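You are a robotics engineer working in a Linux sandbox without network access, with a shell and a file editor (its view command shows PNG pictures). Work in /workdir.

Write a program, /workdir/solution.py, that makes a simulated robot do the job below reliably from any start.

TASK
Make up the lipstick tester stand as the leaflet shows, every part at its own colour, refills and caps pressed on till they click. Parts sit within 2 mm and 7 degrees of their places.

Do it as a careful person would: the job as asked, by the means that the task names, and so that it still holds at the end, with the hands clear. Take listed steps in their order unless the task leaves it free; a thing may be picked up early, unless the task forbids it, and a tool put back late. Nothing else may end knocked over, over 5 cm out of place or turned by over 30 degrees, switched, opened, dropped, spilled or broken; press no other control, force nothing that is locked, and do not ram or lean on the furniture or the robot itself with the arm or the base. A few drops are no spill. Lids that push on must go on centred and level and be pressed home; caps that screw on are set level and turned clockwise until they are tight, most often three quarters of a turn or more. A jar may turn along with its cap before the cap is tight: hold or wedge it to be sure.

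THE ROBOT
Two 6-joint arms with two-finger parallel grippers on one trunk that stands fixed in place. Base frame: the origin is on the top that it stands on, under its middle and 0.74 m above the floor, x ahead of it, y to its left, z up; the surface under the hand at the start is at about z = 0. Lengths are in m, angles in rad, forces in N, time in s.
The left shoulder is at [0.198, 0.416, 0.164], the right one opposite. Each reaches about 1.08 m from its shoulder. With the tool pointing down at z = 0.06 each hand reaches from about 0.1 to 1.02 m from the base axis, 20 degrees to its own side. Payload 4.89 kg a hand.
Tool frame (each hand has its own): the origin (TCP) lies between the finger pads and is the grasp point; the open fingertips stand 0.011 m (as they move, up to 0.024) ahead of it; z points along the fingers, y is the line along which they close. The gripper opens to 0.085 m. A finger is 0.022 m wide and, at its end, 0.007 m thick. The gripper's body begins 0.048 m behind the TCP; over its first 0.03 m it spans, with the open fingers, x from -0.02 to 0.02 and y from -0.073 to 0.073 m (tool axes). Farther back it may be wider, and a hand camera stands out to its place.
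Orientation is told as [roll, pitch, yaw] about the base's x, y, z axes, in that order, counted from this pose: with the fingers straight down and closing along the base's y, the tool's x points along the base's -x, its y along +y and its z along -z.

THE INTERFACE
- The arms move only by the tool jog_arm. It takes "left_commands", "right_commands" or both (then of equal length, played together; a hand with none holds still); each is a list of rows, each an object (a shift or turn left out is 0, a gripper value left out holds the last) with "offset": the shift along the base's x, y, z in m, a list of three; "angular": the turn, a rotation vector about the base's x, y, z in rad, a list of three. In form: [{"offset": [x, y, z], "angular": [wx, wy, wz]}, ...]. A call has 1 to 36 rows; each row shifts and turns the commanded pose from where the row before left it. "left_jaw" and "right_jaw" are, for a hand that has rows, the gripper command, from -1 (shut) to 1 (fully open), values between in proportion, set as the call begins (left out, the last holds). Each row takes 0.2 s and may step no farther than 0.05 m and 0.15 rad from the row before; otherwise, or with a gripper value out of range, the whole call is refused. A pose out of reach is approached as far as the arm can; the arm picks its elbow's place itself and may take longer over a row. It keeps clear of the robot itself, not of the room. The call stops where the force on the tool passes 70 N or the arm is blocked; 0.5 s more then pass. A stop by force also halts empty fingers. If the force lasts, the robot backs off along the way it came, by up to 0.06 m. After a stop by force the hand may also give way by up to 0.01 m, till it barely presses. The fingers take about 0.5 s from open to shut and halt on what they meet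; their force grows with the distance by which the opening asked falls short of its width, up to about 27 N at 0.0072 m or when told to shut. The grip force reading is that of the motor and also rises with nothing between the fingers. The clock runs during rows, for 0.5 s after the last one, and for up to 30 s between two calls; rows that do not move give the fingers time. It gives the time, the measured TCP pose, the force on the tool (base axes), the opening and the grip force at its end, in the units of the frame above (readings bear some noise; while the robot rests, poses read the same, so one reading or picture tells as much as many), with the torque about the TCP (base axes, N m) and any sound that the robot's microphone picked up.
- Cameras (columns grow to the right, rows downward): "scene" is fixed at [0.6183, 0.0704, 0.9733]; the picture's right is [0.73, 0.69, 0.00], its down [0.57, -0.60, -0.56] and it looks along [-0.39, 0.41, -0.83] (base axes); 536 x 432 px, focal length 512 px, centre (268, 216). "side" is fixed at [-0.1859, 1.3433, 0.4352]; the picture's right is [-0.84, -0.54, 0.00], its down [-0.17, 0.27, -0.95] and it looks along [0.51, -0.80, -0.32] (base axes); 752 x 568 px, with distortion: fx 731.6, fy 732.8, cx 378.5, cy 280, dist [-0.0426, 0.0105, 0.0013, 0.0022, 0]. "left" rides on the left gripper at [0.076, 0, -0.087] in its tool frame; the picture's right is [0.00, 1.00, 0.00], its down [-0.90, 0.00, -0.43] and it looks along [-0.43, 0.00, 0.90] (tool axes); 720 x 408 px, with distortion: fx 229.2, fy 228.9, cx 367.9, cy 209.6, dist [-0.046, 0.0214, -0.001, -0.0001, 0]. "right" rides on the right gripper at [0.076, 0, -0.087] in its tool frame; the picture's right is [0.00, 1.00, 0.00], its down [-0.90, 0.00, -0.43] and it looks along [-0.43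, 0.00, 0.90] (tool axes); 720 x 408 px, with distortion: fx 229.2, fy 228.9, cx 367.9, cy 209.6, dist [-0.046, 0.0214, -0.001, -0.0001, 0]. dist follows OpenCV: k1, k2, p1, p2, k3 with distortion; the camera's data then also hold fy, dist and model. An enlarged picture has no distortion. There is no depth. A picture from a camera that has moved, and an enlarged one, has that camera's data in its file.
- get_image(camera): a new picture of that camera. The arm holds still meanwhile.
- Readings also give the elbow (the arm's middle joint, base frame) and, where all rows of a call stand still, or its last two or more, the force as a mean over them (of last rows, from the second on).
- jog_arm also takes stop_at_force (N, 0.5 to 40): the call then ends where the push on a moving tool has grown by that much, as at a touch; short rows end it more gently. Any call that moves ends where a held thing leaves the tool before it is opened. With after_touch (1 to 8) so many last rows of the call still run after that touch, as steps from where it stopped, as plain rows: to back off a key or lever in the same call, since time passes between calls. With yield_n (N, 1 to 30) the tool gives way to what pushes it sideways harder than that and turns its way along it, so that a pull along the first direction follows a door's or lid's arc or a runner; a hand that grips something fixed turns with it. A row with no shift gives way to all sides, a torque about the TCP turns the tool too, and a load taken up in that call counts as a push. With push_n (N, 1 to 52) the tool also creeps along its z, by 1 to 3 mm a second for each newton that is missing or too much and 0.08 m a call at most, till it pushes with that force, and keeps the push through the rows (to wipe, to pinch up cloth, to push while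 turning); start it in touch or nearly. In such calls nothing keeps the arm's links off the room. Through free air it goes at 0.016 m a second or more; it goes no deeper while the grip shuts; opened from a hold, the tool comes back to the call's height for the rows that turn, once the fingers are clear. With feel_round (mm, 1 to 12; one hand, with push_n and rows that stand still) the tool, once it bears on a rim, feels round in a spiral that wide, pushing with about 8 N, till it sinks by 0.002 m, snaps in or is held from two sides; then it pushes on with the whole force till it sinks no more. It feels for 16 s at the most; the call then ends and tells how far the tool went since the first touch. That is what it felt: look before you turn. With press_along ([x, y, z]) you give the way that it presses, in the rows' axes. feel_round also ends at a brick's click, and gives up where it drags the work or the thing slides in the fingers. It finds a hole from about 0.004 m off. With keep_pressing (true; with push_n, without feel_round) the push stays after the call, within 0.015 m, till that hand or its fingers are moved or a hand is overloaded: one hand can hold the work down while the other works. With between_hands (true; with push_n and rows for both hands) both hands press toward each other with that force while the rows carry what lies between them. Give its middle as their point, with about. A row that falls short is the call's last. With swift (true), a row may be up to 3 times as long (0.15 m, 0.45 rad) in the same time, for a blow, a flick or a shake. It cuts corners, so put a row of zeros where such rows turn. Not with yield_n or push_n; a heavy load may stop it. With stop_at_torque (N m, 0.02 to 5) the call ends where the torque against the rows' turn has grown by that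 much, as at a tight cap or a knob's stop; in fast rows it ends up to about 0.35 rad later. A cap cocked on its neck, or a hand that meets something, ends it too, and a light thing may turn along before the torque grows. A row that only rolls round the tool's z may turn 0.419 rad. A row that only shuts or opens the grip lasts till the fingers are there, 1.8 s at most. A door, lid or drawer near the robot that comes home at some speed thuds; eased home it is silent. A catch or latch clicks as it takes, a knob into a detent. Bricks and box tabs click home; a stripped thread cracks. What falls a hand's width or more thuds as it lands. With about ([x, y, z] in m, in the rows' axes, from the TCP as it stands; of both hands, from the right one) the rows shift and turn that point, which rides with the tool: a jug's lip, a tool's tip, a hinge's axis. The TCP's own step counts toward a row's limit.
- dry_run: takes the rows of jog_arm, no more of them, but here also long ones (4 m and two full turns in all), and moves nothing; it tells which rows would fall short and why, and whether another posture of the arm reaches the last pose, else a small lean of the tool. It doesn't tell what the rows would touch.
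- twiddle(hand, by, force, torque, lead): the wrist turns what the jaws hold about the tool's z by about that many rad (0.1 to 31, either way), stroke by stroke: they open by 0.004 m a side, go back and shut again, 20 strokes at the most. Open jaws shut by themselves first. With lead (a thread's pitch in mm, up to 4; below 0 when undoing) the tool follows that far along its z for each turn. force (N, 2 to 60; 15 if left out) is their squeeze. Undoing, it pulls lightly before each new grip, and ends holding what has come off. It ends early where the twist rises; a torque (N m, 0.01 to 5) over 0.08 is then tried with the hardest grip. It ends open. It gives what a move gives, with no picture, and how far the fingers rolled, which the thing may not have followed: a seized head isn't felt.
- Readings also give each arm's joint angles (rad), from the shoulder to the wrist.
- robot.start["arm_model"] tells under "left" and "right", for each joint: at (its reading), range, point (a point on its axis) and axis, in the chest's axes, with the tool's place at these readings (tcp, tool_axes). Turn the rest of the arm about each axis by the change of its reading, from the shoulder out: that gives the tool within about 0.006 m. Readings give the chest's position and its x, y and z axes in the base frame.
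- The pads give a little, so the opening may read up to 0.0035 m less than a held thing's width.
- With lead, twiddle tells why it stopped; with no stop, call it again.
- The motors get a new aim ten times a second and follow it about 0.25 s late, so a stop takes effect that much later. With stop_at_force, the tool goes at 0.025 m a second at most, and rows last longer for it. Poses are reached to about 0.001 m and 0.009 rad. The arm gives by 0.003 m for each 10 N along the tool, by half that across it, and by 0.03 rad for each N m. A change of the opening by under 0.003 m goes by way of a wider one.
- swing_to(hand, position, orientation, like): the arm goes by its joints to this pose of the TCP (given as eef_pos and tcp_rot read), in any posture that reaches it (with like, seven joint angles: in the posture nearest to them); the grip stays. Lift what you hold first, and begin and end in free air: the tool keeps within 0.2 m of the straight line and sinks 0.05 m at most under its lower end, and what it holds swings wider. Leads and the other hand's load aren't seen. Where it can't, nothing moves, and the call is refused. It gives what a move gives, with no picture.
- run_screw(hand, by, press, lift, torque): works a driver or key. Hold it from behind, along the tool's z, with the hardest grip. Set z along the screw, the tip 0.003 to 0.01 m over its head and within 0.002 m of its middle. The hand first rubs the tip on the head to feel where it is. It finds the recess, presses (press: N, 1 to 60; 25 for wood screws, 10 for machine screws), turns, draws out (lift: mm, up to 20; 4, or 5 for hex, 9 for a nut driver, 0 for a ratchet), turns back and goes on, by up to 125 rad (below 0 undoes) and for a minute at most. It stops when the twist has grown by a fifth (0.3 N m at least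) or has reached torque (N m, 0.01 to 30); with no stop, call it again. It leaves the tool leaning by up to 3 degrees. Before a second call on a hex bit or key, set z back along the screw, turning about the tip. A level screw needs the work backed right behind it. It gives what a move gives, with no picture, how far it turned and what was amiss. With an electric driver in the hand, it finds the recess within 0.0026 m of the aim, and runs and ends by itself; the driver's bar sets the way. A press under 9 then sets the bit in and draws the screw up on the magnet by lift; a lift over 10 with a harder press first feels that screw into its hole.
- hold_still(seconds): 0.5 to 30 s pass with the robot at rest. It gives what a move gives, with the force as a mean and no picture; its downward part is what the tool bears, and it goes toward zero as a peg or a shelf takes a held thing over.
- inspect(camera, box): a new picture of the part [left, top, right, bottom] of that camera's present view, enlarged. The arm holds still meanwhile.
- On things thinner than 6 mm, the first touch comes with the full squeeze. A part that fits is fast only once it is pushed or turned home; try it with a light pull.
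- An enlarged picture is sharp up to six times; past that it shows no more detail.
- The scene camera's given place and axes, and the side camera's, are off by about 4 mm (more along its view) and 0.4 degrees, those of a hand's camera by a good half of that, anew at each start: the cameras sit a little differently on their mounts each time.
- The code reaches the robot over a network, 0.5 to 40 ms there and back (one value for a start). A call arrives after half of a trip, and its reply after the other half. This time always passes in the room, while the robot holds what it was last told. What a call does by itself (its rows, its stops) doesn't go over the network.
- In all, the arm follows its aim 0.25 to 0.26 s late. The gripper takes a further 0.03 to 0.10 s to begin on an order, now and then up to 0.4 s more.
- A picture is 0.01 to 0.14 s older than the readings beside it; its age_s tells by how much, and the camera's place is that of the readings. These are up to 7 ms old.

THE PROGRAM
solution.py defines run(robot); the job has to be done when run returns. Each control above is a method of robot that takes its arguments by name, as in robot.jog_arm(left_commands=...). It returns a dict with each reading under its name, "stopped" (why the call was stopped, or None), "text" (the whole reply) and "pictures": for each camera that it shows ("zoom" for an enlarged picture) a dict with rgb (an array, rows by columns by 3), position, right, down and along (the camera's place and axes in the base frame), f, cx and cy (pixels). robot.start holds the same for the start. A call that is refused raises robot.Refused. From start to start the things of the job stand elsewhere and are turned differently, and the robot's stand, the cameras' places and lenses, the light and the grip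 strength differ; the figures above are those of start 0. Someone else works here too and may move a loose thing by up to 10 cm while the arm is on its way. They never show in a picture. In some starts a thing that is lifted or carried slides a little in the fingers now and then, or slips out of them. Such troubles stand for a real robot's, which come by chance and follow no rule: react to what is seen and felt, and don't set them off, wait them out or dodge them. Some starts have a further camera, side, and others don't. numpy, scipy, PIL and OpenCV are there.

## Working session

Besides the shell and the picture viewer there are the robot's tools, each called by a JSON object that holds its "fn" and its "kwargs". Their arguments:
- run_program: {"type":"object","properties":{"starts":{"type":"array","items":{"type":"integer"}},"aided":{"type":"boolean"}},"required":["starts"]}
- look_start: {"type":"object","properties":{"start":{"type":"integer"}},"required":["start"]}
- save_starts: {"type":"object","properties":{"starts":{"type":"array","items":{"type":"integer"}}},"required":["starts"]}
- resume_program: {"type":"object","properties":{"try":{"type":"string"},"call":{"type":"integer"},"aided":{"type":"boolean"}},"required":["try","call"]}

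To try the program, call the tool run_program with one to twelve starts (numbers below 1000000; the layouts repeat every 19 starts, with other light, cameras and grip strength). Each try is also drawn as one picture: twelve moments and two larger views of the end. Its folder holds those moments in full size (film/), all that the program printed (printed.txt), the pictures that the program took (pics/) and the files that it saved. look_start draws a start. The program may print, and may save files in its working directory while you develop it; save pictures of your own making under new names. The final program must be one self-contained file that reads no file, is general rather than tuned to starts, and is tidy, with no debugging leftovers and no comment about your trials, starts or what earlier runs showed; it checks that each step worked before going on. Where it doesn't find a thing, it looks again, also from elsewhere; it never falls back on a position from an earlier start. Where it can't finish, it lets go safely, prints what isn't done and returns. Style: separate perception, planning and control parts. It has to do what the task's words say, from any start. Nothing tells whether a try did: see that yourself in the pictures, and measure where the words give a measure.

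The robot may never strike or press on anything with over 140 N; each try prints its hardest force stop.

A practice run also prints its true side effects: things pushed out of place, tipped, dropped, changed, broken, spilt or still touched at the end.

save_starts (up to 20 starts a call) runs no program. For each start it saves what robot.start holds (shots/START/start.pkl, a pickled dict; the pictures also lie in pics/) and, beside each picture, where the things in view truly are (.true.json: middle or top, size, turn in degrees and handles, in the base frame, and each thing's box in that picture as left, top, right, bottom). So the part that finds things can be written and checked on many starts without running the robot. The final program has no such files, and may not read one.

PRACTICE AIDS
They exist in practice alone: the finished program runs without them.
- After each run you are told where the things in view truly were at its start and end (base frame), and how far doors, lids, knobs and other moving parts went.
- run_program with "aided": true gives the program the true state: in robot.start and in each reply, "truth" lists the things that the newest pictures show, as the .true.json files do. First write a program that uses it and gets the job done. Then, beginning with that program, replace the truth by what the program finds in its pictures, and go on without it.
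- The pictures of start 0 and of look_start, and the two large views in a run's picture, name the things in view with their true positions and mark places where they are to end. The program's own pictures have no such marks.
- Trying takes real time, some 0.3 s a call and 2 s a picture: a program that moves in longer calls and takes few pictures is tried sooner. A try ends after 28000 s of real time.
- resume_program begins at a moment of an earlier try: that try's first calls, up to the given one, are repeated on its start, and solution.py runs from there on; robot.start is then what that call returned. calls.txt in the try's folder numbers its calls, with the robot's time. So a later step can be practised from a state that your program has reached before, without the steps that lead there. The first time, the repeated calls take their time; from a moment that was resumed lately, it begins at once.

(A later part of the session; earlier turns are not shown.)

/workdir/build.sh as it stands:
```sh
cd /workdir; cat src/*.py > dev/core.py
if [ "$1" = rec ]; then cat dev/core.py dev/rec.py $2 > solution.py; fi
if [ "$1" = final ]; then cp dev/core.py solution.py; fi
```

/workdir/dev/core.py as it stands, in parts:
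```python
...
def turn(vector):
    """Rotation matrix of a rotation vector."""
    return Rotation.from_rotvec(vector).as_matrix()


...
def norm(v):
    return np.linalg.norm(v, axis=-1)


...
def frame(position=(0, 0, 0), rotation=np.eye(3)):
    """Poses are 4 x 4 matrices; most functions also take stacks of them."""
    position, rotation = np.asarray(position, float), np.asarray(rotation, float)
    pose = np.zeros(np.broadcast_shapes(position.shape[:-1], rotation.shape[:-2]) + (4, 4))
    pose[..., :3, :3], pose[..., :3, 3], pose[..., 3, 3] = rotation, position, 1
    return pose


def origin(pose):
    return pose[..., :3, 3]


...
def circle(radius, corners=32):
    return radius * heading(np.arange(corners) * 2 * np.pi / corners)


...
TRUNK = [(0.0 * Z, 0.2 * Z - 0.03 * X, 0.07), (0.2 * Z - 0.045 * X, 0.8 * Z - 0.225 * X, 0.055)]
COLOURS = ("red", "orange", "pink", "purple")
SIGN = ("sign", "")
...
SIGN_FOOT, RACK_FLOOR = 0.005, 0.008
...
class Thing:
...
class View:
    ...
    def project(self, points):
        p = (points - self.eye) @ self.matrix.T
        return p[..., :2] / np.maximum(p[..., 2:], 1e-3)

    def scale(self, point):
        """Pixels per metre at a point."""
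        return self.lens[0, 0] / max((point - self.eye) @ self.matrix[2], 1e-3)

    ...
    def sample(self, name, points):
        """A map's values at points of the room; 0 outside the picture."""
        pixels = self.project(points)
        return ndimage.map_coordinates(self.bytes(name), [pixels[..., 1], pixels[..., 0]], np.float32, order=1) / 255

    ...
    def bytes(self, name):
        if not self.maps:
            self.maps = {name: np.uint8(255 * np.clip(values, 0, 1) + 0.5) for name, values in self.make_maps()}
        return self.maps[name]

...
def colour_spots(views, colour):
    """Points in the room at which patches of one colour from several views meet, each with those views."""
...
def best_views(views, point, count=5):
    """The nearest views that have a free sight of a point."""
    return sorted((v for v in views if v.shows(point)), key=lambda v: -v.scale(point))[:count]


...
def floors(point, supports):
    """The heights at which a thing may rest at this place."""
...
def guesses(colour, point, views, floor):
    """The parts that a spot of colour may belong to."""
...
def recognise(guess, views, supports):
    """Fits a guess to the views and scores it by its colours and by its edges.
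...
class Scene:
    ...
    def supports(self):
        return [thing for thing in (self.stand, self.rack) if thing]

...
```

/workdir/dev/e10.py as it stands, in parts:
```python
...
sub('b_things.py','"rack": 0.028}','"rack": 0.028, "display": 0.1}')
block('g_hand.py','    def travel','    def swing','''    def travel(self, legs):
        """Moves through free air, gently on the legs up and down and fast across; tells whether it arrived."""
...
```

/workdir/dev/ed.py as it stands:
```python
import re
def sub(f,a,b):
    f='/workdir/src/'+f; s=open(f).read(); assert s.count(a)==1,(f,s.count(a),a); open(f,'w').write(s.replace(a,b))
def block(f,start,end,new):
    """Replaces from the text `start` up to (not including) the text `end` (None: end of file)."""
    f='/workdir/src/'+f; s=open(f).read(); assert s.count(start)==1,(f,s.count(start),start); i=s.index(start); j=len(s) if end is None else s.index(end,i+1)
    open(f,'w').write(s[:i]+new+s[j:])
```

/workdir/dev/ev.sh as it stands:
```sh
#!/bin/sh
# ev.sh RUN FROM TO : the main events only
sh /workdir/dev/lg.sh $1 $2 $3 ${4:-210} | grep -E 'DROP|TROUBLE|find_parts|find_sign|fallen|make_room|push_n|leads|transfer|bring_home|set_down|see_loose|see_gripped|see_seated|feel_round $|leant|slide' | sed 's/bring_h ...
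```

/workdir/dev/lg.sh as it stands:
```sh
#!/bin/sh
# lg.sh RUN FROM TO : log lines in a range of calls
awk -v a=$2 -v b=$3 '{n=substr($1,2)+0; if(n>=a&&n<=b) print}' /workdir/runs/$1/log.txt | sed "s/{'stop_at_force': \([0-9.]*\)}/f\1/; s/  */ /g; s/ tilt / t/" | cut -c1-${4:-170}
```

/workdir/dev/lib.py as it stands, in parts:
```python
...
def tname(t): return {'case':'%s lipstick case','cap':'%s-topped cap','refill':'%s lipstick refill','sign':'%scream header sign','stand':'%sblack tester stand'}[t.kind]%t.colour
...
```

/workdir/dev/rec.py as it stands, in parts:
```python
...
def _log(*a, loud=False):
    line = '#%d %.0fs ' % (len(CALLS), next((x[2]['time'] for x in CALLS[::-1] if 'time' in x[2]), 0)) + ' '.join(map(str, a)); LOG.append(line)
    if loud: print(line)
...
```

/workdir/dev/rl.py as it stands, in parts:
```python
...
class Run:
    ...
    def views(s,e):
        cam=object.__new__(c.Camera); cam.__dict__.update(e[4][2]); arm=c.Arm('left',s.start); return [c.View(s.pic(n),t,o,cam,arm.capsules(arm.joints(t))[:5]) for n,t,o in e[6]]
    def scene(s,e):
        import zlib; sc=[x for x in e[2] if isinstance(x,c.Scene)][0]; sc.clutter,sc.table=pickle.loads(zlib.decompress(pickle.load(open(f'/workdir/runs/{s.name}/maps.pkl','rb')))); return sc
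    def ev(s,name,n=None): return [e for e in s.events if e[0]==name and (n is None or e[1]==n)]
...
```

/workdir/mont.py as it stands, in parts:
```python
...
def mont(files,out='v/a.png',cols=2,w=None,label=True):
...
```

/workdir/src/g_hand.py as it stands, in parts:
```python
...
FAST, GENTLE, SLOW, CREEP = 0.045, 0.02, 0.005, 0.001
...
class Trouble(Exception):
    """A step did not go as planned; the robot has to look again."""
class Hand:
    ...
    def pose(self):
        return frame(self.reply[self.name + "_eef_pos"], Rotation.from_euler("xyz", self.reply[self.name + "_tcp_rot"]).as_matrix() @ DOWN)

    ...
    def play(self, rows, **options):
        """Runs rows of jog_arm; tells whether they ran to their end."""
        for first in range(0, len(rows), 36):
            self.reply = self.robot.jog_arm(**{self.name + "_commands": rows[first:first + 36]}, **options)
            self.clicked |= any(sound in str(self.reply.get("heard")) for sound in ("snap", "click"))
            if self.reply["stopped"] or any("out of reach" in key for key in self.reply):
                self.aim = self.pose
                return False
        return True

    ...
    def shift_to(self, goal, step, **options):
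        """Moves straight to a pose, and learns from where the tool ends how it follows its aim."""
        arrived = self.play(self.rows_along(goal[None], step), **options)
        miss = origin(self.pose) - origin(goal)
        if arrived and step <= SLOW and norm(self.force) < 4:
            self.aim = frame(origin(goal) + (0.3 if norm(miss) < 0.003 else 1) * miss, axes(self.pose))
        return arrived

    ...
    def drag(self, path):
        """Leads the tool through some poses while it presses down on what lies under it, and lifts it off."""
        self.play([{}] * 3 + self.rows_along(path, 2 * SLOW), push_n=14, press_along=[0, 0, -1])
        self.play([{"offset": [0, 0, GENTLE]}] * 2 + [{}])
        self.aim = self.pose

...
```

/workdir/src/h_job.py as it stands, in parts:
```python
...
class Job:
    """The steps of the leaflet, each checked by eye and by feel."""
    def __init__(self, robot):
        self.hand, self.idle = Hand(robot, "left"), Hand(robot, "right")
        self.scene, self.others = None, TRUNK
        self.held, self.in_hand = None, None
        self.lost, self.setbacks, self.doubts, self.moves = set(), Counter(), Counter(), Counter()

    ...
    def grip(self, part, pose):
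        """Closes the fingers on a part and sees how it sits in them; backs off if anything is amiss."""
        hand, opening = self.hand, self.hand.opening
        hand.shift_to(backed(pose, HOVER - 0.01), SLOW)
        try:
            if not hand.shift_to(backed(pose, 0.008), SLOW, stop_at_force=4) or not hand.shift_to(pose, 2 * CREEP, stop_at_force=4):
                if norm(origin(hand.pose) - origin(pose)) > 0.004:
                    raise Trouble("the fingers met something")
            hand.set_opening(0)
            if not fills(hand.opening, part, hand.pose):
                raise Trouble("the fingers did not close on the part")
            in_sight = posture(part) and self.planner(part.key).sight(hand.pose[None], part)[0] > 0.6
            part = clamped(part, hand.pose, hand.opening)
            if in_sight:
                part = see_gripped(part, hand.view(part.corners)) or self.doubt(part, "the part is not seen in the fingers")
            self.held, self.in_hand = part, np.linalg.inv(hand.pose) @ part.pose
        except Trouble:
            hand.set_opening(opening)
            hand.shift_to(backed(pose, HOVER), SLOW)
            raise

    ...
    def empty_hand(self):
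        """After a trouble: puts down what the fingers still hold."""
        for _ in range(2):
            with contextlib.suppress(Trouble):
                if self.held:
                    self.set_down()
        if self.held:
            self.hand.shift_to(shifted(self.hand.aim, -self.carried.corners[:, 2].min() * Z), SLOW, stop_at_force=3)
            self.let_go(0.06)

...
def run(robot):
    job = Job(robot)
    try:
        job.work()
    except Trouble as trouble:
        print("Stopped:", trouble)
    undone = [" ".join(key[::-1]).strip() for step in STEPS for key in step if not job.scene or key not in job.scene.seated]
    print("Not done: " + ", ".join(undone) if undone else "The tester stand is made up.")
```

{"fn": "resume_program", "kwargs": {"try": "020_start11", "call": 2, "aided": true}}

```text
start 11: the program ran to its end; ended at 25 s after 8 calls; force stops 0; side effects: none; picture: runs/023_start11/film.png
truly, at the start (base frame, m): black tester stand middle [0.254, 0.664, 0.013], turned 109.0 degrees; red lipstick case middle [0.393, 0.678, 0.018], turned -98.0 degrees; orange lipstick case middle [0.135, 0.574, 0.018], turned -136.0 degrees; pink lipstick case middle [0.449, 0.701, 0.018], turned 105.0 degrees; purple lipstick case middle [0.302, 0.492, 0.018], turned -44.0 degrees; cream header sign middle [0.462, 0.314, 0.055], turned -87.0 degrees; red lipstick refill middle [0.171, 0.239, 0.031], turned -154.0 degrees; red-topped cap middle [0.5, 0.873, 0.024], turned 125.0 degrees; orange lipstick refill middle [0.376, 0.52, 0.031], turned 57.0 degrees; orange-topped cap middle [0.328, 0.826, 0.024], turned -25.0 degrees; pink lipstick refill middle [0.301, 0.204, 0.031], turned 38.0 degrees; pink-topped cap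 middle [0.257, 0.856, 0.024], turned -74.0 degrees; purple lipstick refill middle [0.284, 0.344, 0.039], turned -90.0 degrees; purple-topped cap middle [0.373, 0.806, 0.024], turned -162.0 degrees; spray pump middle [0.355, 0.13, 0.057], turned -90.0 degrees; leaflet middle [0.639, 0.025, 0.133], turned -90.0 degrees
truly, at the end (base frame, m): black tester stand middle [0.254, 0.664, 0.013], turned 109.0 degrees; red lipstick case middle [0.393, 0.678, 0.018], turned -98.0 degrees; orange lipstick case middle [0.135, 0.574, 0.018], turned -136.0 degrees; pink lipstick case middle [0.449, 0.701, 0.018], turned 105.0 degrees; purple lipstick case middle [0.302, 0.492, 0.018], turned -44.0 degrees; cream header sign middle [0.462, 0.314, 0.055], turned -87.0 degrees; red lipstick refill middle [0.171, 0.239, 0.031], turned -154.0 degrees; red-topped cap middle [0.5, 0.873, 0.024], turned 125.0 degrees; orange lipstick refill middle [0.376, 0.52, 0.031], turned 57.0 degrees; orange-topped cap middle [0.328, 0.826, 0.024], turned -25.0 degrees; pink lipstick refill middle [0.301, 0.204, 0.031], turned 38.0 degrees; pink-topped cap middle [0.257, 0.856, 0.024], turned -74.0 degrees; purple lipstick refill middle [0.284, 0.344, 0.039], turned -90.0 degrees; purple-topped cap middle [0.373, 0.806, 0.024], turned -162.0 degrees; leaflet middle [0.617, 0.617, 0.133], turned -90.0 degrees
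(-43.5 704.2 238.9)
(239.1 868.5 8.4) (-7.9 0.5 12.7) None 2.700000000000003
(278.6 869.0 7.3) (-6.6 0.1 11.0) None 2.799999999999997
Not done: red case, orange case, pink case, purple case, red refill, orange refill, pink refill, purple refill, red cap, orange cap, pink cap, purple cap, sign
#8 25s end cpu 0 rss 99
```

```bash
cd /workdir/dev; export OMP_NUM_THREADS=1; python - <<'E'
from ed import *
sub('g_hand.py','push_n=14, press_along=[0, 0, -1])\n        self.play([{"offset"','push_n=14, press_along=[0, 0, -1], stop_at_force=25)\n        self.play([{"offset"')
sub('h_job.py','''            except Trouble:
                self.setbacks[key] += 1
                self.empty_hand()
''','''            except self.faults:
                self.setbacks[key] += 1
                self.empty_hand()
''')
sub('h_job.py','''            with contextlib.suppress(Trouble):
                if self.held:''','''            with contextlib.suppress(*self.faults):
                if self.held:''')
sub('h_job.py','''        self.scene, self.others = None, TRUNK
''','''        self.faults = (Trouble, robot.Refused, ValueError, IndexError, cv2.error)
        self.scene, self.others = None, TRUNK
''')
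sub('h_job.py','''    except Trouble as trouble:
        print("Stopped:", trouble)''','''    except job.faults as fault:
        print("Stopped:", fault)''')
sub('g_hand.py','''            self.reply = self.robot.jog_arm(**{self.name + "_commands": rows[first:first + 36]}, **options)
''','''            try:
                self.reply = self.robot.jog_arm(**{self.name + "_commands": rows[first:first + 36]}, **options)
            except self.robot.Refused as refusal:
                self.aim = self.pose
                raise Trouble("a move was refused") from refusal
''')
sub('h_job.py','(Trouble, robot.Refused, ValueError, IndexError, cv2.error)','(Trouble, robot.Refused, ValueError, IndexError, cv2.error)')
s=open('rec.py').read()
s+='''
_eh = Job.empty_hand
def _empty(self):
    import sys
    if not isinstance(sys.exc_info()[1], Trouble) or sys.exc_info()[1].__cause__: _log('FAULT', traceback.format_exc()[-700:], loud=True)
    _eh(self)
Job.empty_hand = _empty
'''
open('rec.py','w').write(s)
open('k_lean.py','w').write('''
_rel = Job.release
def _lean_release(self):
    if self.held.key == SIGN and not self.__dict__.get('_leant'):
        self._leant = True; c = self.carried; spin = frame(origin(c.pose)) @ frame(0 * X, turn(0.065 * np.random.choice([-1, 1]) * c.pose[:3, 0])) @ frame(-origin(c.pose))
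        self.hand.shift_to(spin @ self.hand.aim, 2 * CREEP); _log('leant')
    _rel(self)
Job.release = _lean_release
''')
E
cd ..; sh build.sh rec dev/k_lean.py
```

```text
(no output)
```

{"fn": "run_program", "kwargs": {"starts": [110,111,112,113,114,115,116,117], "aided": true}}

```text
start 110: the program ran to its end; ended at 897 s after 488 calls; force stops 0; side effects: none; picture: runs/024_start110/film.png
truly, at the start (base frame, m): black tester stand middle [0.143, 0.691, 0.013], turned 124.0 degrees; red lipstick case middle [0.308, 0.688, 0.018], turned 147.0 degrees; orange lipstick case middle [0.121, 0.883, 0.018], turned -39.0 degrees; pink lipstick case middle [0.297, 0.884, 0.018], turned 23.0 degrees; purple lipstick case middle [0.481, 0.83, 0.018], turned -31.0 degrees; cream header sign middle [0.406, 0.317, 0.055], turned -91.0 degrees; red lipstick refill middle [0.155, 0.272, 0.039], turned -76.0 degrees; red-topped cap middle [0.327, 0.784, 0.024], turned 177.0 degrees; orange lipstick refill middle [0.256, 0.42, 0.031], turned -104.0 degrees; orange-topped cap middle [0.219, 0.878, 0.024], turned 46.0 degrees; pink lipstick refill middle [0.265, 0.329, 0.031], turned 0.0 degrees; pink-topped cap middle [0.361, 0.687, 0.024], turned -87.0 degrees; purple lipstick refill middle [0.361, 0.433, 0.031], turned -59.0 degrees; purple-topped cap middle [0.41, 0.777, 0.024], turned 11.0 degrees; supply carton middle [0.655, -0.405, 0.055], turned -96.0 degrees; supply carton middle [0.465, -0.485, 0.045], turned -86.0 degrees
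truly, at the end (base frame, m): black tester stand middle [0.143, 0.691, 0.013], turned 124.0 degrees; red lipstick case middle [0.191, 0.641, 0.03], turned -146.0 degrees; orange lipstick case middle [0.166, 0.679, 0.03], turned -146.0 degrees; pink lipstick case middle [0.14, 0.717, 0.03], turned 34.0 degrees; purple lipstick case middle [0.114, 0.755, 0.03], turned 34.0 degrees; cream header sign middle [0.113, 0.671, 0.062], turned -56.0 degrees; red lipstick refill middle [0.191, 0.641, 0.059], turned 114.0 degrees; red-topped cap middle [0.191, 0.641, 0.074], turned 76.0 degrees; orange lipstick refill middle [0.166, 0.679, 0.059], turned 96.0 degrees; orange-topped cap middle [0.166, 0.679, 0.074], turned 95.0 degrees; pink lipstick refill middle [0.14, 0.717, 0.059], turned 109.0 degrees; pink-topped cap middle [0.14, 0.717, 0.074], turned 82.0 degrees; purple lipstick refill middle [0.114, 0.755, 0.059], turned -25.0 degrees; purple-topped cap middle [0.114, 0.755, 0.074], turned 46.0 degrees; refill holder middle [0.174, 0.304, 0.014], turned -76.0 degrees; leaflet middle [0.555, 0.522, 0.133], turned -87.0 degrees
#184 319s feel_round 
#198 345s feel_round 
#216 397s TROUBLE the part does not go in
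#219 404s TROUBLE the part is not where it was
The tester stand is made up.
#488 897s end cpu 76 rss 236

start 111: the program ran to its end; ended at 557 s after 336 calls; force stops 0; side effects: none; picture: runs/024_start111/film.png
truly, at the start (base frame, m): black tester stand middle [0.302, 0.65, 0.013], turned -13.0 degrees; red lipstick case middle [0.138, 0.604, 0.018], turned -92.0 degrees; orange lipstick case middle [0.243, 0.806, 0.018], turned -29.0 degrees; pink lipstick case middle [0.043, 0.763, 0.018], turned -166.0 degrees; purple lipstick case middle [0.136, 0.821, 0.018], turned -148.0 degrees; cream header sign middle [0.471, 0.31, 0.055], turned -110.0 degrees; red lipstick refill middle [0.117, 0.225, 0.031], turned -16.0 degrees; red-topped cap middle [0.343, 0.844, 0.024], turned -104.0 degrees; orange lipstick refill middle [0.173, 0.316, 0.031], turned 26.0 degrees; orange-topped cap middle [0.425, 0.759, 0.024], turned -106.0 degrees; pink lipstick refill middle [0.282, 0.229, 0.031], turned 109.0 degrees; pink-topped cap middle [0.342, 0.757, 0.024], turned 80.0 degrees; purple lipstick refill middle [0.321, 0.362, 0.039], turned -26.0 degrees; purple-topped cap middle [0.448, 0.608, 0.024], turned 20.0 degrees; spray pump middle [0.355, 0.13, 0.057], turned -90.0 degrees; leaflet middle [0.639, 0.025, 0.133], turned -90.0 degrees
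truly, at the end (base frame, m): black tester stand middle [0.303, 0.65, 0.013], turned -13.0 degrees; red lipstick case middle [0.233, 0.654, 0.03], turned -104.0 degrees; orange lipstick case middle [0.278, 0.643, 0.03], turned 76.0 degrees; pink lipstick case middle [0.322, 0.632, 0.03], turned -14.0 degrees; purple lipstick case middle [0.367, 0.622, 0.03], turned 167.0 degrees; cream header sign middle [0.311, 0.684, 0.062], turned -13.0 degrees; red lipstick refill middle [0.233, 0.654, 0.059], turned 106.0 degrees; red-topped cap middle [0.233, 0.654, 0.074], turned 48.0 degrees; orange lipstick refill middle [0.278, 0.643, 0.059], turned 27.0 degrees; orange-topped cap middle [0.278, 0.643, 0.074], turned -59.0 degrees; pink lipstick refill middle [0.322, 0.632, 0.059], turned 52.0 degrees; pink-topped cap middle [0.322, 0.632, 0.074], turned 112.0 degrees; purple lipstick refill middle [0.367, 0.622, 0.059], turned -24.0 degrees; purple-topped cap middle [0.367, 0.622, 0.074], turned -127.0 degrees; refill holder middle [0.262, 0.361, 0.014], turned -92.0 degrees; leaflet middle [0.633, 0.64, 0.133], turned -89.0 degrees
The tester stand is made up.
#336 556s end cpu 36 rss 228

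start 112: the program ran to its end; ended at 1066 s after 565 calls; force stops 0; side effects: none; picture: runs/024_start112/film.png
truly, at the start (base frame, m): black tester stand middle [0.25, 0.615, 0.013], turned -86.0 degrees; red lipstick case middle [0.526, 0.85, 0.018], turned 145.0 degrees; orange lipstick case middle [0.438, 0.566, 0.018], turned 111.0 degrees; pink lipstick case middle [0.216, 0.759, 0.018], turned -146.0 degrees; purple lipstick case middle [0.409, 0.731, 0.018], turned 31.0 degrees; cream header sign middle [0.431, 0.219, 0.055], turned -97.0 degrees; red lipstick refill middle [0.161, 0.309, 0.031], turned 71.0 degrees; red-topped cap middle [0.415, 0.792, 0.024], turned -157.0 degrees; orange lipstick refill middle [0.187, 0.409, 0.031], turned -148.0 degrees; orange-topped cap middle [0.319, 0.752, 0.024], turned 89.0 degrees; pink lipstick refill middle [0.294, 0.203, 0.039], turned -83.0 degrees; pink-topped cap middle [0.374, 0.68, 0.024], turned 2.0 degrees; purple lipstick refill middle [0.33, 0.429, 0.031], turned -33.0 degrees; purple-topped cap middle [0.375, 0.635, 0.024], turned 159.0 degrees; spray pump middle [0.355, 0.08, 0.057], turned -90.0 degrees; leaflet middle [0.639, -0.025, 0.133], turned -90.0 degrees
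truly, at the end (base frame, m): black tester stand middle [0.25, 0.615, 0.013], turned -86.0 degrees; red lipstick case middle [0.233, 0.683, 0.03], turned -87.0 degrees; orange lipstick case middle [0.237, 0.637, 0.03], turned -86.0 degrees; pink lipstick case middle [0.239, 0.592, 0.03], turned -176.0 degrees; purple lipstick case middle [0.242, 0.545, 0.03], turned 3.0 degrees; cream header sign middle [0.431, 0.219, 0.055], turned -97.0 degrees; red lipstick refill middle [0.233, 0.683, 0.059], turned -180.0 degrees; red-topped cap middle [0.415, 0.792, 0.024], turned -157.0 degrees; orange lipstick refill middle [0.237, 0.637, 0.059], turned -144.0 degrees; orange-topped cap middle [0.319, 0.752, 0.024], turned 89.0 degrees; pink lipstick refill middle [0.294, 0.203, 0.039], turned -83.0 degrees; pink-topped cap middle [0.374, 0.68, 0.024], turned 2.0 degrees; purple lipstick refill middle [0.242, 0.545, 0.059], turned -90.0 degrees; purple-topped cap middle [0.375, 0.635, 0.024], turned 159.0 degrees; leaflet middle [0.63, 0.572, 0.133], turned -90.0 degrees
#193 347s TROUBLE a part is not to be seen
#233 426s TROUBLE a part is not to be seen
#273 504s TROUBLE a part is not to be seen
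#353 644s TROUBLE a part is not to be seen
#393 722s TROUBLE a part is not to be seen
Not done: pink refill, red cap, orange cap, pink cap, purple cap, sign
#565 1066s end cpu 116 rss 266

start 113: the program ran to its end; ended at 2605 s after 1199 calls; force stops 0; side effects: none; picture: runs/024_start113/film.png
truly, at the start (base frame, m): black tester stand middle [0.259, 0.584, 0.013], turned 6.0 degrees; red lipstick case middle [0.156, 0.799, 0.018], turned 45.0 degrees; orange lipstick case middle [0.205, 0.693, 0.018], turned -4.0 degrees; pink lipstick case middle [0.325, 0.876, 0.018], turned 86.0 degrees; purple lipstick case middle [0.435, 0.704, 0.018], turned 178.0 degrees; cream header sign middle [0.394, 0.33, 0.055], turned -97.0 degrees; red lipstick refill middle [0.288, 0.242, 0.031], turned 180.0 degrees; red-topped cap middle [0.314, 0.708, 0.024], turned -129.0 degrees; orange lipstick refill middle [0.041, 0.553, 0.009], turned -132.0 degrees; orange-topped cap middle [0.397, 0.864, 0.024], turned -151.0 degrees; pink lipstick refill middle [0.306, 0.361, 0.039], turned -75.0 degrees; pink-topped cap middle [0.261, 0.793, 0.024], turned 4.0 degrees; purple lipstick refill middle [0.293, 0.408, 0.039], turned -75.0 degrees; purple-topped cap middle [0.358, 0.805, 0.024], turned 98.0 degrees; leaflet middle [0.639, 0.025, 0.133], turned -90.0 degrees; spray pump middle [0.355, 0.13, 0.057], turned -90.0 degrees
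truly, at the end (base frame, m): black tester stand middle [0.259, 0.581, 0.013], turned 7.0 degrees; red lipstick case middle [0.193, 0.561, 0.03], turned -83.0 degrees; orange lipstick case middle [0.238, 0.567, 0.03], turned 7.0 degrees; pink lipstick case middle [0.284, 0.572, 0.03], turned 97.0 degrees; purple lipstick case middle [0.329, 0.578, 0.03], turned -173.0 degrees; cream header sign middle [0.394, 0.33, 0.055], turned -97.0 degrees; red lipstick refill middle [0.193, 0.561, 0.059], turned 142.0 degrees; red-topped cap middle [0.314, 0.708, 0.024], turned -129.0 degrees; orange lipstick refill middle [0.238, 0.567, 0.059], turned -131.0 degrees; orange-topped cap middle [0.397, 0.864, 0.024], turned -151.0 degrees; pink lipstick refill middle [0.311, 0.353, 0.039], turned -73.0 degrees; pink-topped cap middle [0.261, 0.793, 0.024], turned 4.0 degrees; purple lipstick refill middle [0.299, 0.399, 0.039], turned -152.0 degrees; purple-topped cap middle [0.358, 0.805, 0.024], turned 98.0 degrees; leaflet middle [0.614, 0.54, 0.133], turned -89.0 degrees; refill holder middle [0.282, 0.371, 0.014], turned -77.0 degrees
#78 130s feel_round 
#100 179s feel_round 
#122 215s feel_round 
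#236 435s TROUBLE the part cannot go home in this hold
#254 466s TROUBLE the part is not in the fingers
#327 628s TROUBLE a part is not to be seen
#387 762s TROUBLE a part is not to be seen
#434 862s TROUBLE the fingers did not close on the part
Not done: pink refill, purple refill, red cap, orange cap, pink cap, purple cap, sign
#1199 2605s end cpu 314 rss 322

start 114: the program ran to its end; ended at 857 s after 475 calls; force stops 0; side effects: none; picture: runs/024_start114/film.png
truly, at the start (base frame, m): black tester stand middle [0.293, 0.58, 0.013], turned -105.0 degrees; red lipstick case middle [0.135, 0.521, 0.018], turned 45.0 degrees; orange lipstick case middle [0.313, 0.858, 0.018], turned 140.0 degrees; pink lipstick case middle [0.297, 0.797, 0.018], turned -73.0 degrees; purple lipstick case middle [0.44, 0.567, 0.018], turned -23.0 degrees; cream header sign middle [0.434, 0.323, 0.055], turned -88.0 degrees; red lipstick refill middle [0.107, 0.288, 0.031], turned -58.0 degrees; red-topped cap middle [0.427, 0.835, 0.024], turned 105.0 degrees; orange lipstick refill middle [0.051, 0.268, 0.009], turned -17.0 degrees; orange-topped cap middle [0.47, 0.665, 0.024], turned 40.0 degrees; pink lipstick refill middle [0.368, 0.187, 0.031], turned 2.0 degrees; pink-topped cap middle [0.371, 0.779, 0.024], turned 117.0 degrees; purple lipstick refill middle [0.368, 0.258, 0.031], turned -164.0 degrees; purple-topped cap middle [0.306, 0.736, 0.024], turned 80.0 degrees; spray pump middle [0.355, 0.08, 0.057], turned -90.0 degrees; leaflet middle [0.639, -0.025, 0.133], turned -90.0 degrees
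truly, at the end (base frame, m): black tester stand middle [0.293, 0.58, 0.013], turned -105.0 degrees; red lipstick case middle [0.299, 0.649, 0.03], turned 76.0 degrees; orange lipstick case middle [0.288, 0.605, 0.03], turned -105.0 degrees; pink lipstick case middle [0.276, 0.561, 0.03], turned -105.0 degrees; purple lipstick case middle [0.264, 0.517, 0.03], turned -14.0 degrees; cream header sign middle [0.328, 0.571, 0.062], turned -105.0 degrees; red lipstick refill middle [0.299, 0.649, 0.059], turned -56.0 degrees; red-topped cap middle [0.299, 0.649, 0.074], turned 120.0 degrees; orange lipstick refill middle [0.288, 0.605, 0.059], turned -101.0 degrees; orange-topped cap middle [0.288, 0.605, 0.074], turned 145.0 degrees; pink lipstick refill middle [0.276, 0.561, 0.059], turned 32.0 degrees; pink-topped cap middle [0.276, 0.561, 0.074], turned 74.0 degrees; purple lipstick refill middle [0.264, 0.517, 0.059], turned -43.0 degrees; purple-topped cap middle [0.264, 0.517, 0.074], turned 34.0 degrees; leaflet middle [0.62, 0.546, 0.133], turned -93.0 degrees; slotted sign holder middle [0.434, 0.323, 0.009], turned -88.0 degrees
#87 134s TROUBLE the part is not in the fingers
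#153 271s feel_round 
#240 429s TROUBLE the part is not in the fingers
The tester stand is made up.
#475 857s end cpu 79 rss 229

start 115: the program ran to its end; ended at 832 s after 327 calls; force stops 0; side effects: none; picture: runs/024_start115/film.png
truly, at the start (base frame, m): black tester stand middle [0.169, 0.206, 0.013], turned 155.0 degrees; red lipstick case middle [0.326, 0.302, 0.018], turned 3.0 degrees; orange lipstick case middle [0.158, 0.388, 0.018], turned 45.0 degrees; pink lipstick case middle [0.454, 0.155, 0.018], turned -40.0 degrees; purple lipstick case middle [0.226, 0.005, 0.018], turned 1.0 degrees; cream header sign middle [0.445, -0.237, 0.055], turned -100.0 degrees; red lipstick refill middle [0.062, -0.119, 0.031], turned 87.0 degrees; red-topped cap middle [0.331, 0.441, 0.024], turned 120.0 degrees; orange lipstick refill middle [0.281, 0.002, 0.031], turned 100.0 degrees; orange-topped cap middle [0.319, 0.195, 0.024], turned 169.0 degrees; pink lipstick refill middle [0.248, -0.246, 0.039], turned -86.0 degrees; pink-topped cap middle [0.465, 0.268, 0.024], turned 12.0 degrees; purple lipstick refill middle [0.141, -0.014, 0.031], turned -162.0 degrees; purple-topped cap middle [0.369, 0.188, 0.024], turned -29.0 degrees; leaflet middle [0.639, -0.475, 0.133], turned -90.0 degrees; slotted sign holder middle [0.445, -0.237, 0.009], turned -100.0 degrees
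truly, at the end (base frame, m): black tester stand middle [0.168, 0.206, 0.013], turned 155.0 degrees; red lipstick case middle [0.236, 0.187, 0.03], turned -25.0 degrees; orange lipstick case middle [0.195, 0.207, 0.03], turned 65.0 degrees; pink lipstick case middle [0.411, 0.348, 0.011], turned -30.0 degrees; purple lipstick case middle [0.111, 0.246, 0.03], turned -115.0 degrees; cream header sign middle [0.445, -0.237, 0.055], turned -100.0 degrees; red lipstick refill middle [0.062, -0.119, 0.031], turned 87.0 degrees; red-topped cap middle [0.331, 0.441, 0.024], turned 120.0 degrees; orange lipstick refill middle [0.281, 0.002, 0.031], turned 100.0 degrees; orange-topped cap middle [0.319, 0.195, 0.024], turned 169.0 degrees; pink lipstick refill middle [0.248, -0.246, 0.039], turned -86.0 degrees; pink-topped cap middle [0.465, 0.268, 0.024], turned 12.0 degrees; purple lipstick refill middle [0.141, -0.014, 0.031], turned -162.0 degrees; purple-topped cap middle [0.369, 0.188, 0.024], turned -29.0 degrees; leaflet middle [0.623, 0.072, 0.133], turned -90.0 degrees
#65 105s TROUBLE the part is not in the fingers
#88 185s TROUBLE the part does not hold still
#129 304s TROUBLE the part does not hold still
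#170 369s feel_round 
#202 456s TROUBLE the part does not hold still
#227 529s TROUBLE the part does not hold still
Not done: pink case, red refill, orange refill, pink refill, purple refill, red cap, orange cap, pink cap, purple cap, sign
#327 832s end cpu 165 rss 224

start 116: the program ran to its end; ended at 592 s after 356 calls; force stops 0; side effects: none; picture: runs/024_start116/film.png
truly, at the start (base frame, m): black tester stand middle [0.2, 0.66, 0.013], turned 49.0 degrees; red lipstick case middle [0.343, 0.789, 0.018], turned -35.0 degrees; orange lipstick case middle [0.337, 0.61, 0.018], turned -157.0 degrees; pink lipstick case middle [0.34, 0.896, 0.018], turned 80.0 degrees; purple lipstick case middle [0.253, 0.799, 0.018], turned -28.0 degrees; cream header sign middle [0.406, 0.318, 0.055], turned -88.0 degrees; red lipstick refill middle [0.16, 0.222, 0.031], turned 78.0 degrees; red-topped cap middle [0.403, 0.76, 0.024], turned 116.0 degrees; orange lipstick refill middle [0.259, 0.352, 0.031], turned 114.0 degrees; orange-topped cap middle [0.367, 0.718, 0.024], turned 100.0 degrees; pink lipstick refill middle [0.262, 0.186, 0.031], turned 94.0 degrees; pink-topped cap middle [0.47, 0.636, 0.024], turned 172.0 degrees; purple lipstick refill middle [0.327, 0.383, 0.031], turned 151.0 degrees; purple-topped cap middle [0.418, 0.685, 0.024], turned 170.0 degrees; spray pump middle [0.355, 0.08, 0.057], turned -90.0 degrees; leaflet middle [0.639, -0.025, 0.133], turned -90.0 degrees
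truly, at the end (base frame, m): black tester stand middle [0.2, 0.66, 0.013], turned 49.0 degrees; red lipstick case middle [0.163, 0.6, 0.03], turned 49.0 degrees; orange lipstick case middle [0.194, 0.634, 0.03], turned -131.0 degrees; pink lipstick case middle [0.224, 0.67, 0.03], turned -41.0 degrees; purple lipstick case middle [0.254, 0.704, 0.03], turned -41.0 degrees; cream header sign middle [0.174, 0.684, 0.062], turned 49.0 degrees; red lipstick refill middle [0.163, 0.6, 0.059], turned 97.0 degrees; red-topped cap middle [0.163, 0.6, 0.074], turned -44.0 degrees; orange lipstick refill middle [0.194, 0.634, 0.059], turned -150.0 degrees; orange-topped cap middle [0.194, 0.634, 0.074], turned 103.0 degrees; pink lipstick refill middle [0.224, 0.67, 0.059], turned 98.0 degrees; pink-topped cap middle [0.224, 0.67, 0.074], turned -141.0 degrees; purple lipstick refill middle [0.254, 0.704, 0.059], turned -179.0 degrees; purple-topped cap middle [0.254, 0.704, 0.074], turned -142.0 degrees; slotted sign holder middle [0.406, 0.318, 0.009], turned -88.0 degrees; refill holder middle [0.26, 0.27, 0.014], turned -90.0 degrees
#44 64s TROUBLE the fingers did not close on the part
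#69 108s feel_round 
#255 418s feel_round 
#299 494s feel_round 
The tester stand is made up.
#356 592s end cpu 38 rss 228

start 117: the program ran to its end; ended at 579 s after 350 calls; force stops 0; side effects: none; picture: runs/024_start117/film.png
truly, at the start (base frame, m): black tester stand middle [0.197, 0.692, 0.013], turned -77.0 degrees; red lipstick case middle [0.403, 0.529, 0.018], turned -145.0 degrees; orange lipstick case middle [0.465, 0.729, 0.018], turned -101.0 degrees; pink lipstick case middle [0.322, 0.538, 0.018], turned -146.0 degrees; purple lipstick case middle [0.377, 0.636, 0.018], turned -70.0 degrees; cream header sign middle [0.424, 0.254, 0.055], turned -53.0 degrees; red lipstick refill middle [0.18, 0.255, 0.031], turned -63.0 degrees; red-topped cap middle [0.307, 0.867, 0.024], turned -73.0 degrees; orange lipstick refill middle [0.173, 0.467, 0.031], turned -73.0 degrees; orange-topped cap middle [0.454, 0.791, 0.024], turned 106.0 degrees; pink lipstick refill middle [0.28, 0.241, 0.031], turned -112.0 degrees; pink-topped cap middle [0.362, 0.756, 0.024], turned -82.0 degrees; purple lipstick refill middle [0.21, 0.407, 0.031], turned 152.0 degrees; purple-topped cap middle [0.383, 0.797, 0.024], turned -70.0 degrees; leaflet middle [0.639, 0.025, 0.133], turned -90.0 degrees; spray pump middle [0.355, 0.13, 0.057], turned -90.0 degrees
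truly, at the end (base frame, m): black tester stand middle [0.197, 0.692, 0.013], turned -77.0 degrees; red lipstick case middle [0.17, 0.757, 0.03], turned -77.0 degrees; orange lipstick case middle [0.18, 0.712, 0.03], turned 13.0 degrees; pink lipstick case middle [0.191, 0.668, 0.03], turned -167.0 degrees; purple lipstick case middle [0.201, 0.623, 0.03], turned 103.0 degrees; cream header sign middle [0.232, 0.701, 0.062], turned 103.0 degrees; red lipstick refill middle [0.17, 0.757, 0.059], turned 69.0 degrees; red-topped cap middle [0.17, 0.757, 0.074], turned -1.0 degrees; orange lipstick refill middle [0.18, 0.712, 0.059], turned 15.0 degrees; orange-topped cap middle [0.18, 0.712, 0.074], turned -75.0 degrees; pink lipstick refill middle [0.191, 0.668, 0.059], turned -86.0 degrees; pink-topped cap middle [0.191, 0.668, 0.074], turned -55.0 degrees; purple lipstick refill middle [0.201, 0.623, 0.059], turned -165.0 degrees; purple-topped cap middle [0.201, 0.623, 0.074], turned 168.0 degrees; refill holder middle [0.26, 0.32, 0.014], turned -90.0 degrees
#40 58s TROUBLE the part is not where it was
#63 102s feel_round 
#85 138s feel_round 
The tester stand is made up.
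#350 579s end cpu 36 rss 228
```

```bash
cd /workdir/dev; export OMP_NUM_THREADS=1; sh ev.sh 024_start112 0 34 900 | head -3; sh ev.sh 024_start112 150 280 260 | head -30; cat > g11.py <<'E'
from rl import *
from core import *
# g11.py RUN CALL NAME : the views of a find_parts event round the true place of a part, with colour maps
R=Run(sys.argv[1]); e=R.ev('find_parts',int(sys.argv[2]))[0]; V=R.views(e); sc=R.scene(e); col,kind=sys.argv[3].split(); from lib import tname
T=e[5][tname(Thing(kind,col,None))]; c0=np.array(T['centre']); N=best_views(V,c0,4); ims=[]; ms=[]; print(T,'rack',sc.rack and sc.rack.middle, 'gain',V[0].camera.gain)
for v in N:
    p=np.int32(v.project(c0)); h=int(0.05*v.scale(c0)); x,y=np.clip(p-h,0,None); cr=lambda a:cv2.resize(a[y:y+2*h,x:x+2*h],(300,300),interpolation=cv2.INTER_NEAREST)
    ims.append(cr(v.rgb[...,::-1])); ms.append(cr(np.dstack([v.bytes(col),v.bytes('gold'),v.bytes('any')-v.bytes(col)])))
mont(ims+ms,'/workdir/v/a.png',len(N),w=280)
for point,near in colour_spots(V,col):
    if norm(point-c0)<0.05:
        print('spot',point.round(3),len(near),{n:round(float(sum(v.sample(n,point+circle(0.002,6)).sum() for v in best_views(V,point,4))),1) for n in COLOURS},floors(point,sc.supports()))
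        for fl in set(floors(point,sc.supports()))-{RACK_FLOOR}:
            for g in guesses(col,point,near[:5],fl):
                r=recognise(g,near[:5],sc.supports()); print('  ',fl,g.kind,'%.2f'%r.score,np.round(1e3*(r.middle-c0),1),'t%.0f'%np.degrees(r.tilt))
E
```

```text
#31 32s find_sign sign 0.85 err (-1.0 0.7 0.0) t0/0
#31 32s find_parts orange case 0.81 err (-0.2 -0.5 0.0) t0/0; red case 0.81 err (-1.1 0.2 0.0) tilt 0/0; orange refill 0.75 err (-0.8 0.0 0.5) tilt 0/0; pink case 0.75 err (-0.8 -0.6 0.0) tilt 0/0; red refill 0.71 err (-0.4 0.8 0.5) tilt 0/0; orange cap 0.69 err (-0.1 -0.7 0.0) tilt 0/0; pink cap 0.67 err (-0.6 -0.0 0.0) tilt 0/0; purple case 0.65 err (-0.7 -0.4 0.0) tilt 0/0; purple cap 0.60 err (0.2 -0.4 0.0) tilt 0/0; red cap 0.57 err (0.3 0.1 0.0) tilt 0/0; purple refill 0.55 err (-1.1 0.3 0.5) tilt 0/0
#175 289s find_parts orange refill 0.77 err (-0.4 0.2 0.5) t0/0; red refill 0.72 err (-0.0 0.8 0.5) tilt 0/0; pink cap 0.67 err (-0.6 0.3 0.0) tilt 0/0; purple cap 0.65 err (-0.1 0.2 0.0) tilt 0/0; red cap 0.56 err (0.1 0.3 0.0) tilt 0/0
#181 312s see_seated 3 None
#181 312s leads (0.294 0.204) (0.229 0.686) (0.556 0.427) (0.566 0.636) (0.559 0.589) (0.553 0.495) | true [([0.294, 0.203, 0.039], 0)]
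#187 329s find_parts pink cap 0.34 err (-78.2 -458.2 23.4) t63/0
#193 347s find_parts pink cap 0.74 err (0.2 0.2 0.0) t0/0; orange cap 0.52 err (9.3 -0.9 2.3) tilt 23/0
#193 347s find_parts orange refill 0.77 err (-0.4 0.2 0.5) t0/0; red refill 0.72 err (-0.0 0.8 0.5) tilt 0/0; pink cap 0.67 err (-0.6 0.3 0.0) tilt 0/0; purple cap 0.65 err (-0.1 0.2 0.0) tilt 0/0; red cap 0.56 err (0.1 0.3 0.0) tilt 0/0
#193 347s TROUBLE a part is not to be seen
#193 347s >> [('refill', 'pink')]
#227 402s find_parts orange refill 0.79 err (-0.5 0.2 0.5) t0/0; red refill 0.73 err (-0.2 0.7 0.5) tilt 0/0; orange cap 0.68 err (0.0 -0.2 0.0) tilt 0/0; pink cap 0.68 err (-0.5 0.4 0.0) tilt 0/0; purple cap 0.65 err (-0.1 0.3 0.0) tilt 0/0; red cap 0.56 err 
#233 426s see_seated 3 None
#233 426s leads (0.558 0.589) (0.553 0.495) (0.551 0.645) | true [([0.294, 0.203, 0.039], 0)]
#233 426s find_parts orange refill 0.79 err (-0.5 0.2 0.5) t0/0; red refill 0.73 err (-0.2 0.7 0.5) tilt 0/0; orange cap 0.68 err (0.0 -0.2 0.0) tilt 0/0; pink cap 0.68 err (-0.5 0.4 0.0) tilt 0/0; purple cap 0.65 err (-0.1 0.3 0.0) tilt 0/0; red cap 0.56 err 
#233 426s TROUBLE a part is not to be seen
#233 426s >> [('refill', 'pink')]
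#267 478s find_parts orange refill 0.80 err (-0.5 0.2 0.5) t0/0; red refill 0.74 err (-0.2 0.6 0.5) tilt 0/0; pink cap 0.67 err (-0.5 0.3 0.0) tilt 0/0; purple cap 0.66 err (-0.2 0.2 0.0) tilt 0/0; red cap 0.57 err (0.3 0.1 0.0) tilt 0/0
#273 504s see_seated 3 None
#273 504s leads | true [([0.294, 0.203, 0.039], 0)]
#273 504s find_parts orange refill 0.80 err (-0.5 0.2 0.5) t0/0; red refill 0.74 err (-0.2 0.6 0.5) tilt 0/0; pink cap 0.67 err (-0.5 0.3 0.0) tilt 0/0; purple cap 0.66 err (-0.2 0.2 0.0) tilt 0/0; red cap 0.57 err (0.3 0.1 0.0) tilt 0/0
#273 504s TROUBLE a part is not to be seen
#273 504s >> [('refill', 'orange')]
#273 504s transfer c2.4 lean 40 doubt 0.0 direct True
#276 512s see_loose orange refill s0.88 d(0.5 -0.2 0.0) err (0.0 -0.0 0.5) t0/0
```

```bash
cd /workdir/dev; export OMP_NUM_THREADS=1; python g11.py 024_start112 187 "pink refill"; python g11.py 024_start112 31 "pink refill" | tail -n +2; cp ../v/a.png ../v/b.png;  python g11.py 024_start112 187 "pink refill" >/dev/null; python -c "
import cv2,numpy as np
a,b=cv2.imread('/workdir/v/a.png'),cv2.imread('/workdir/v/b.png'); w=max(a.shape[1],b.shape[1]); f=lambda x:np.pad(x,((0,0),(0,w-x.shape[1]),(0,0))); cv2.imwrite('/workdir/v/a.png',cv2.resize(np.vstack([f(a),f(b)]),None,fx=.8,fy=.8))"
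```

```text
{'name': 'pink lipstick refill', 'centre': [0.294, 0.203, 0.039], 'size': [0.021, 0.021, 0.063], 'yaw': -83.0, 'tilt': 0, 'foot_top_z': [0.008, 0.071]} rack [0.2675 0.2235 0.014 ] gain [0.0082 0.008  0.0077]
spot [0.295 0.203 0.059] 3 {'red': 1.2, 'orange': 0.0, 'pink': 18.0, 'purple': 0.0} [0.028, 0.008]
   0.028 case 0.15 [-2.2  0.5  7. ] t180
   0.028 case 0.16 [-1.2  1.3  7. ] t180
   0.028 case 0.15 [-0.6  0.9  7. ] t180
spot [0.294 0.204 0.058] 10 {'red': 0.2, 'orange': 0.0, 'pink': 24.0, 'purple': 0.0} [0.028, 0.008]
   0.028 case 0.18 [-0.9  4.6  7. ] t0
   0.028 case 0.17 [0.1 4.6 7. ] t0
   0.028 case 0.18 [-1.   4.7  7. ] t0
```

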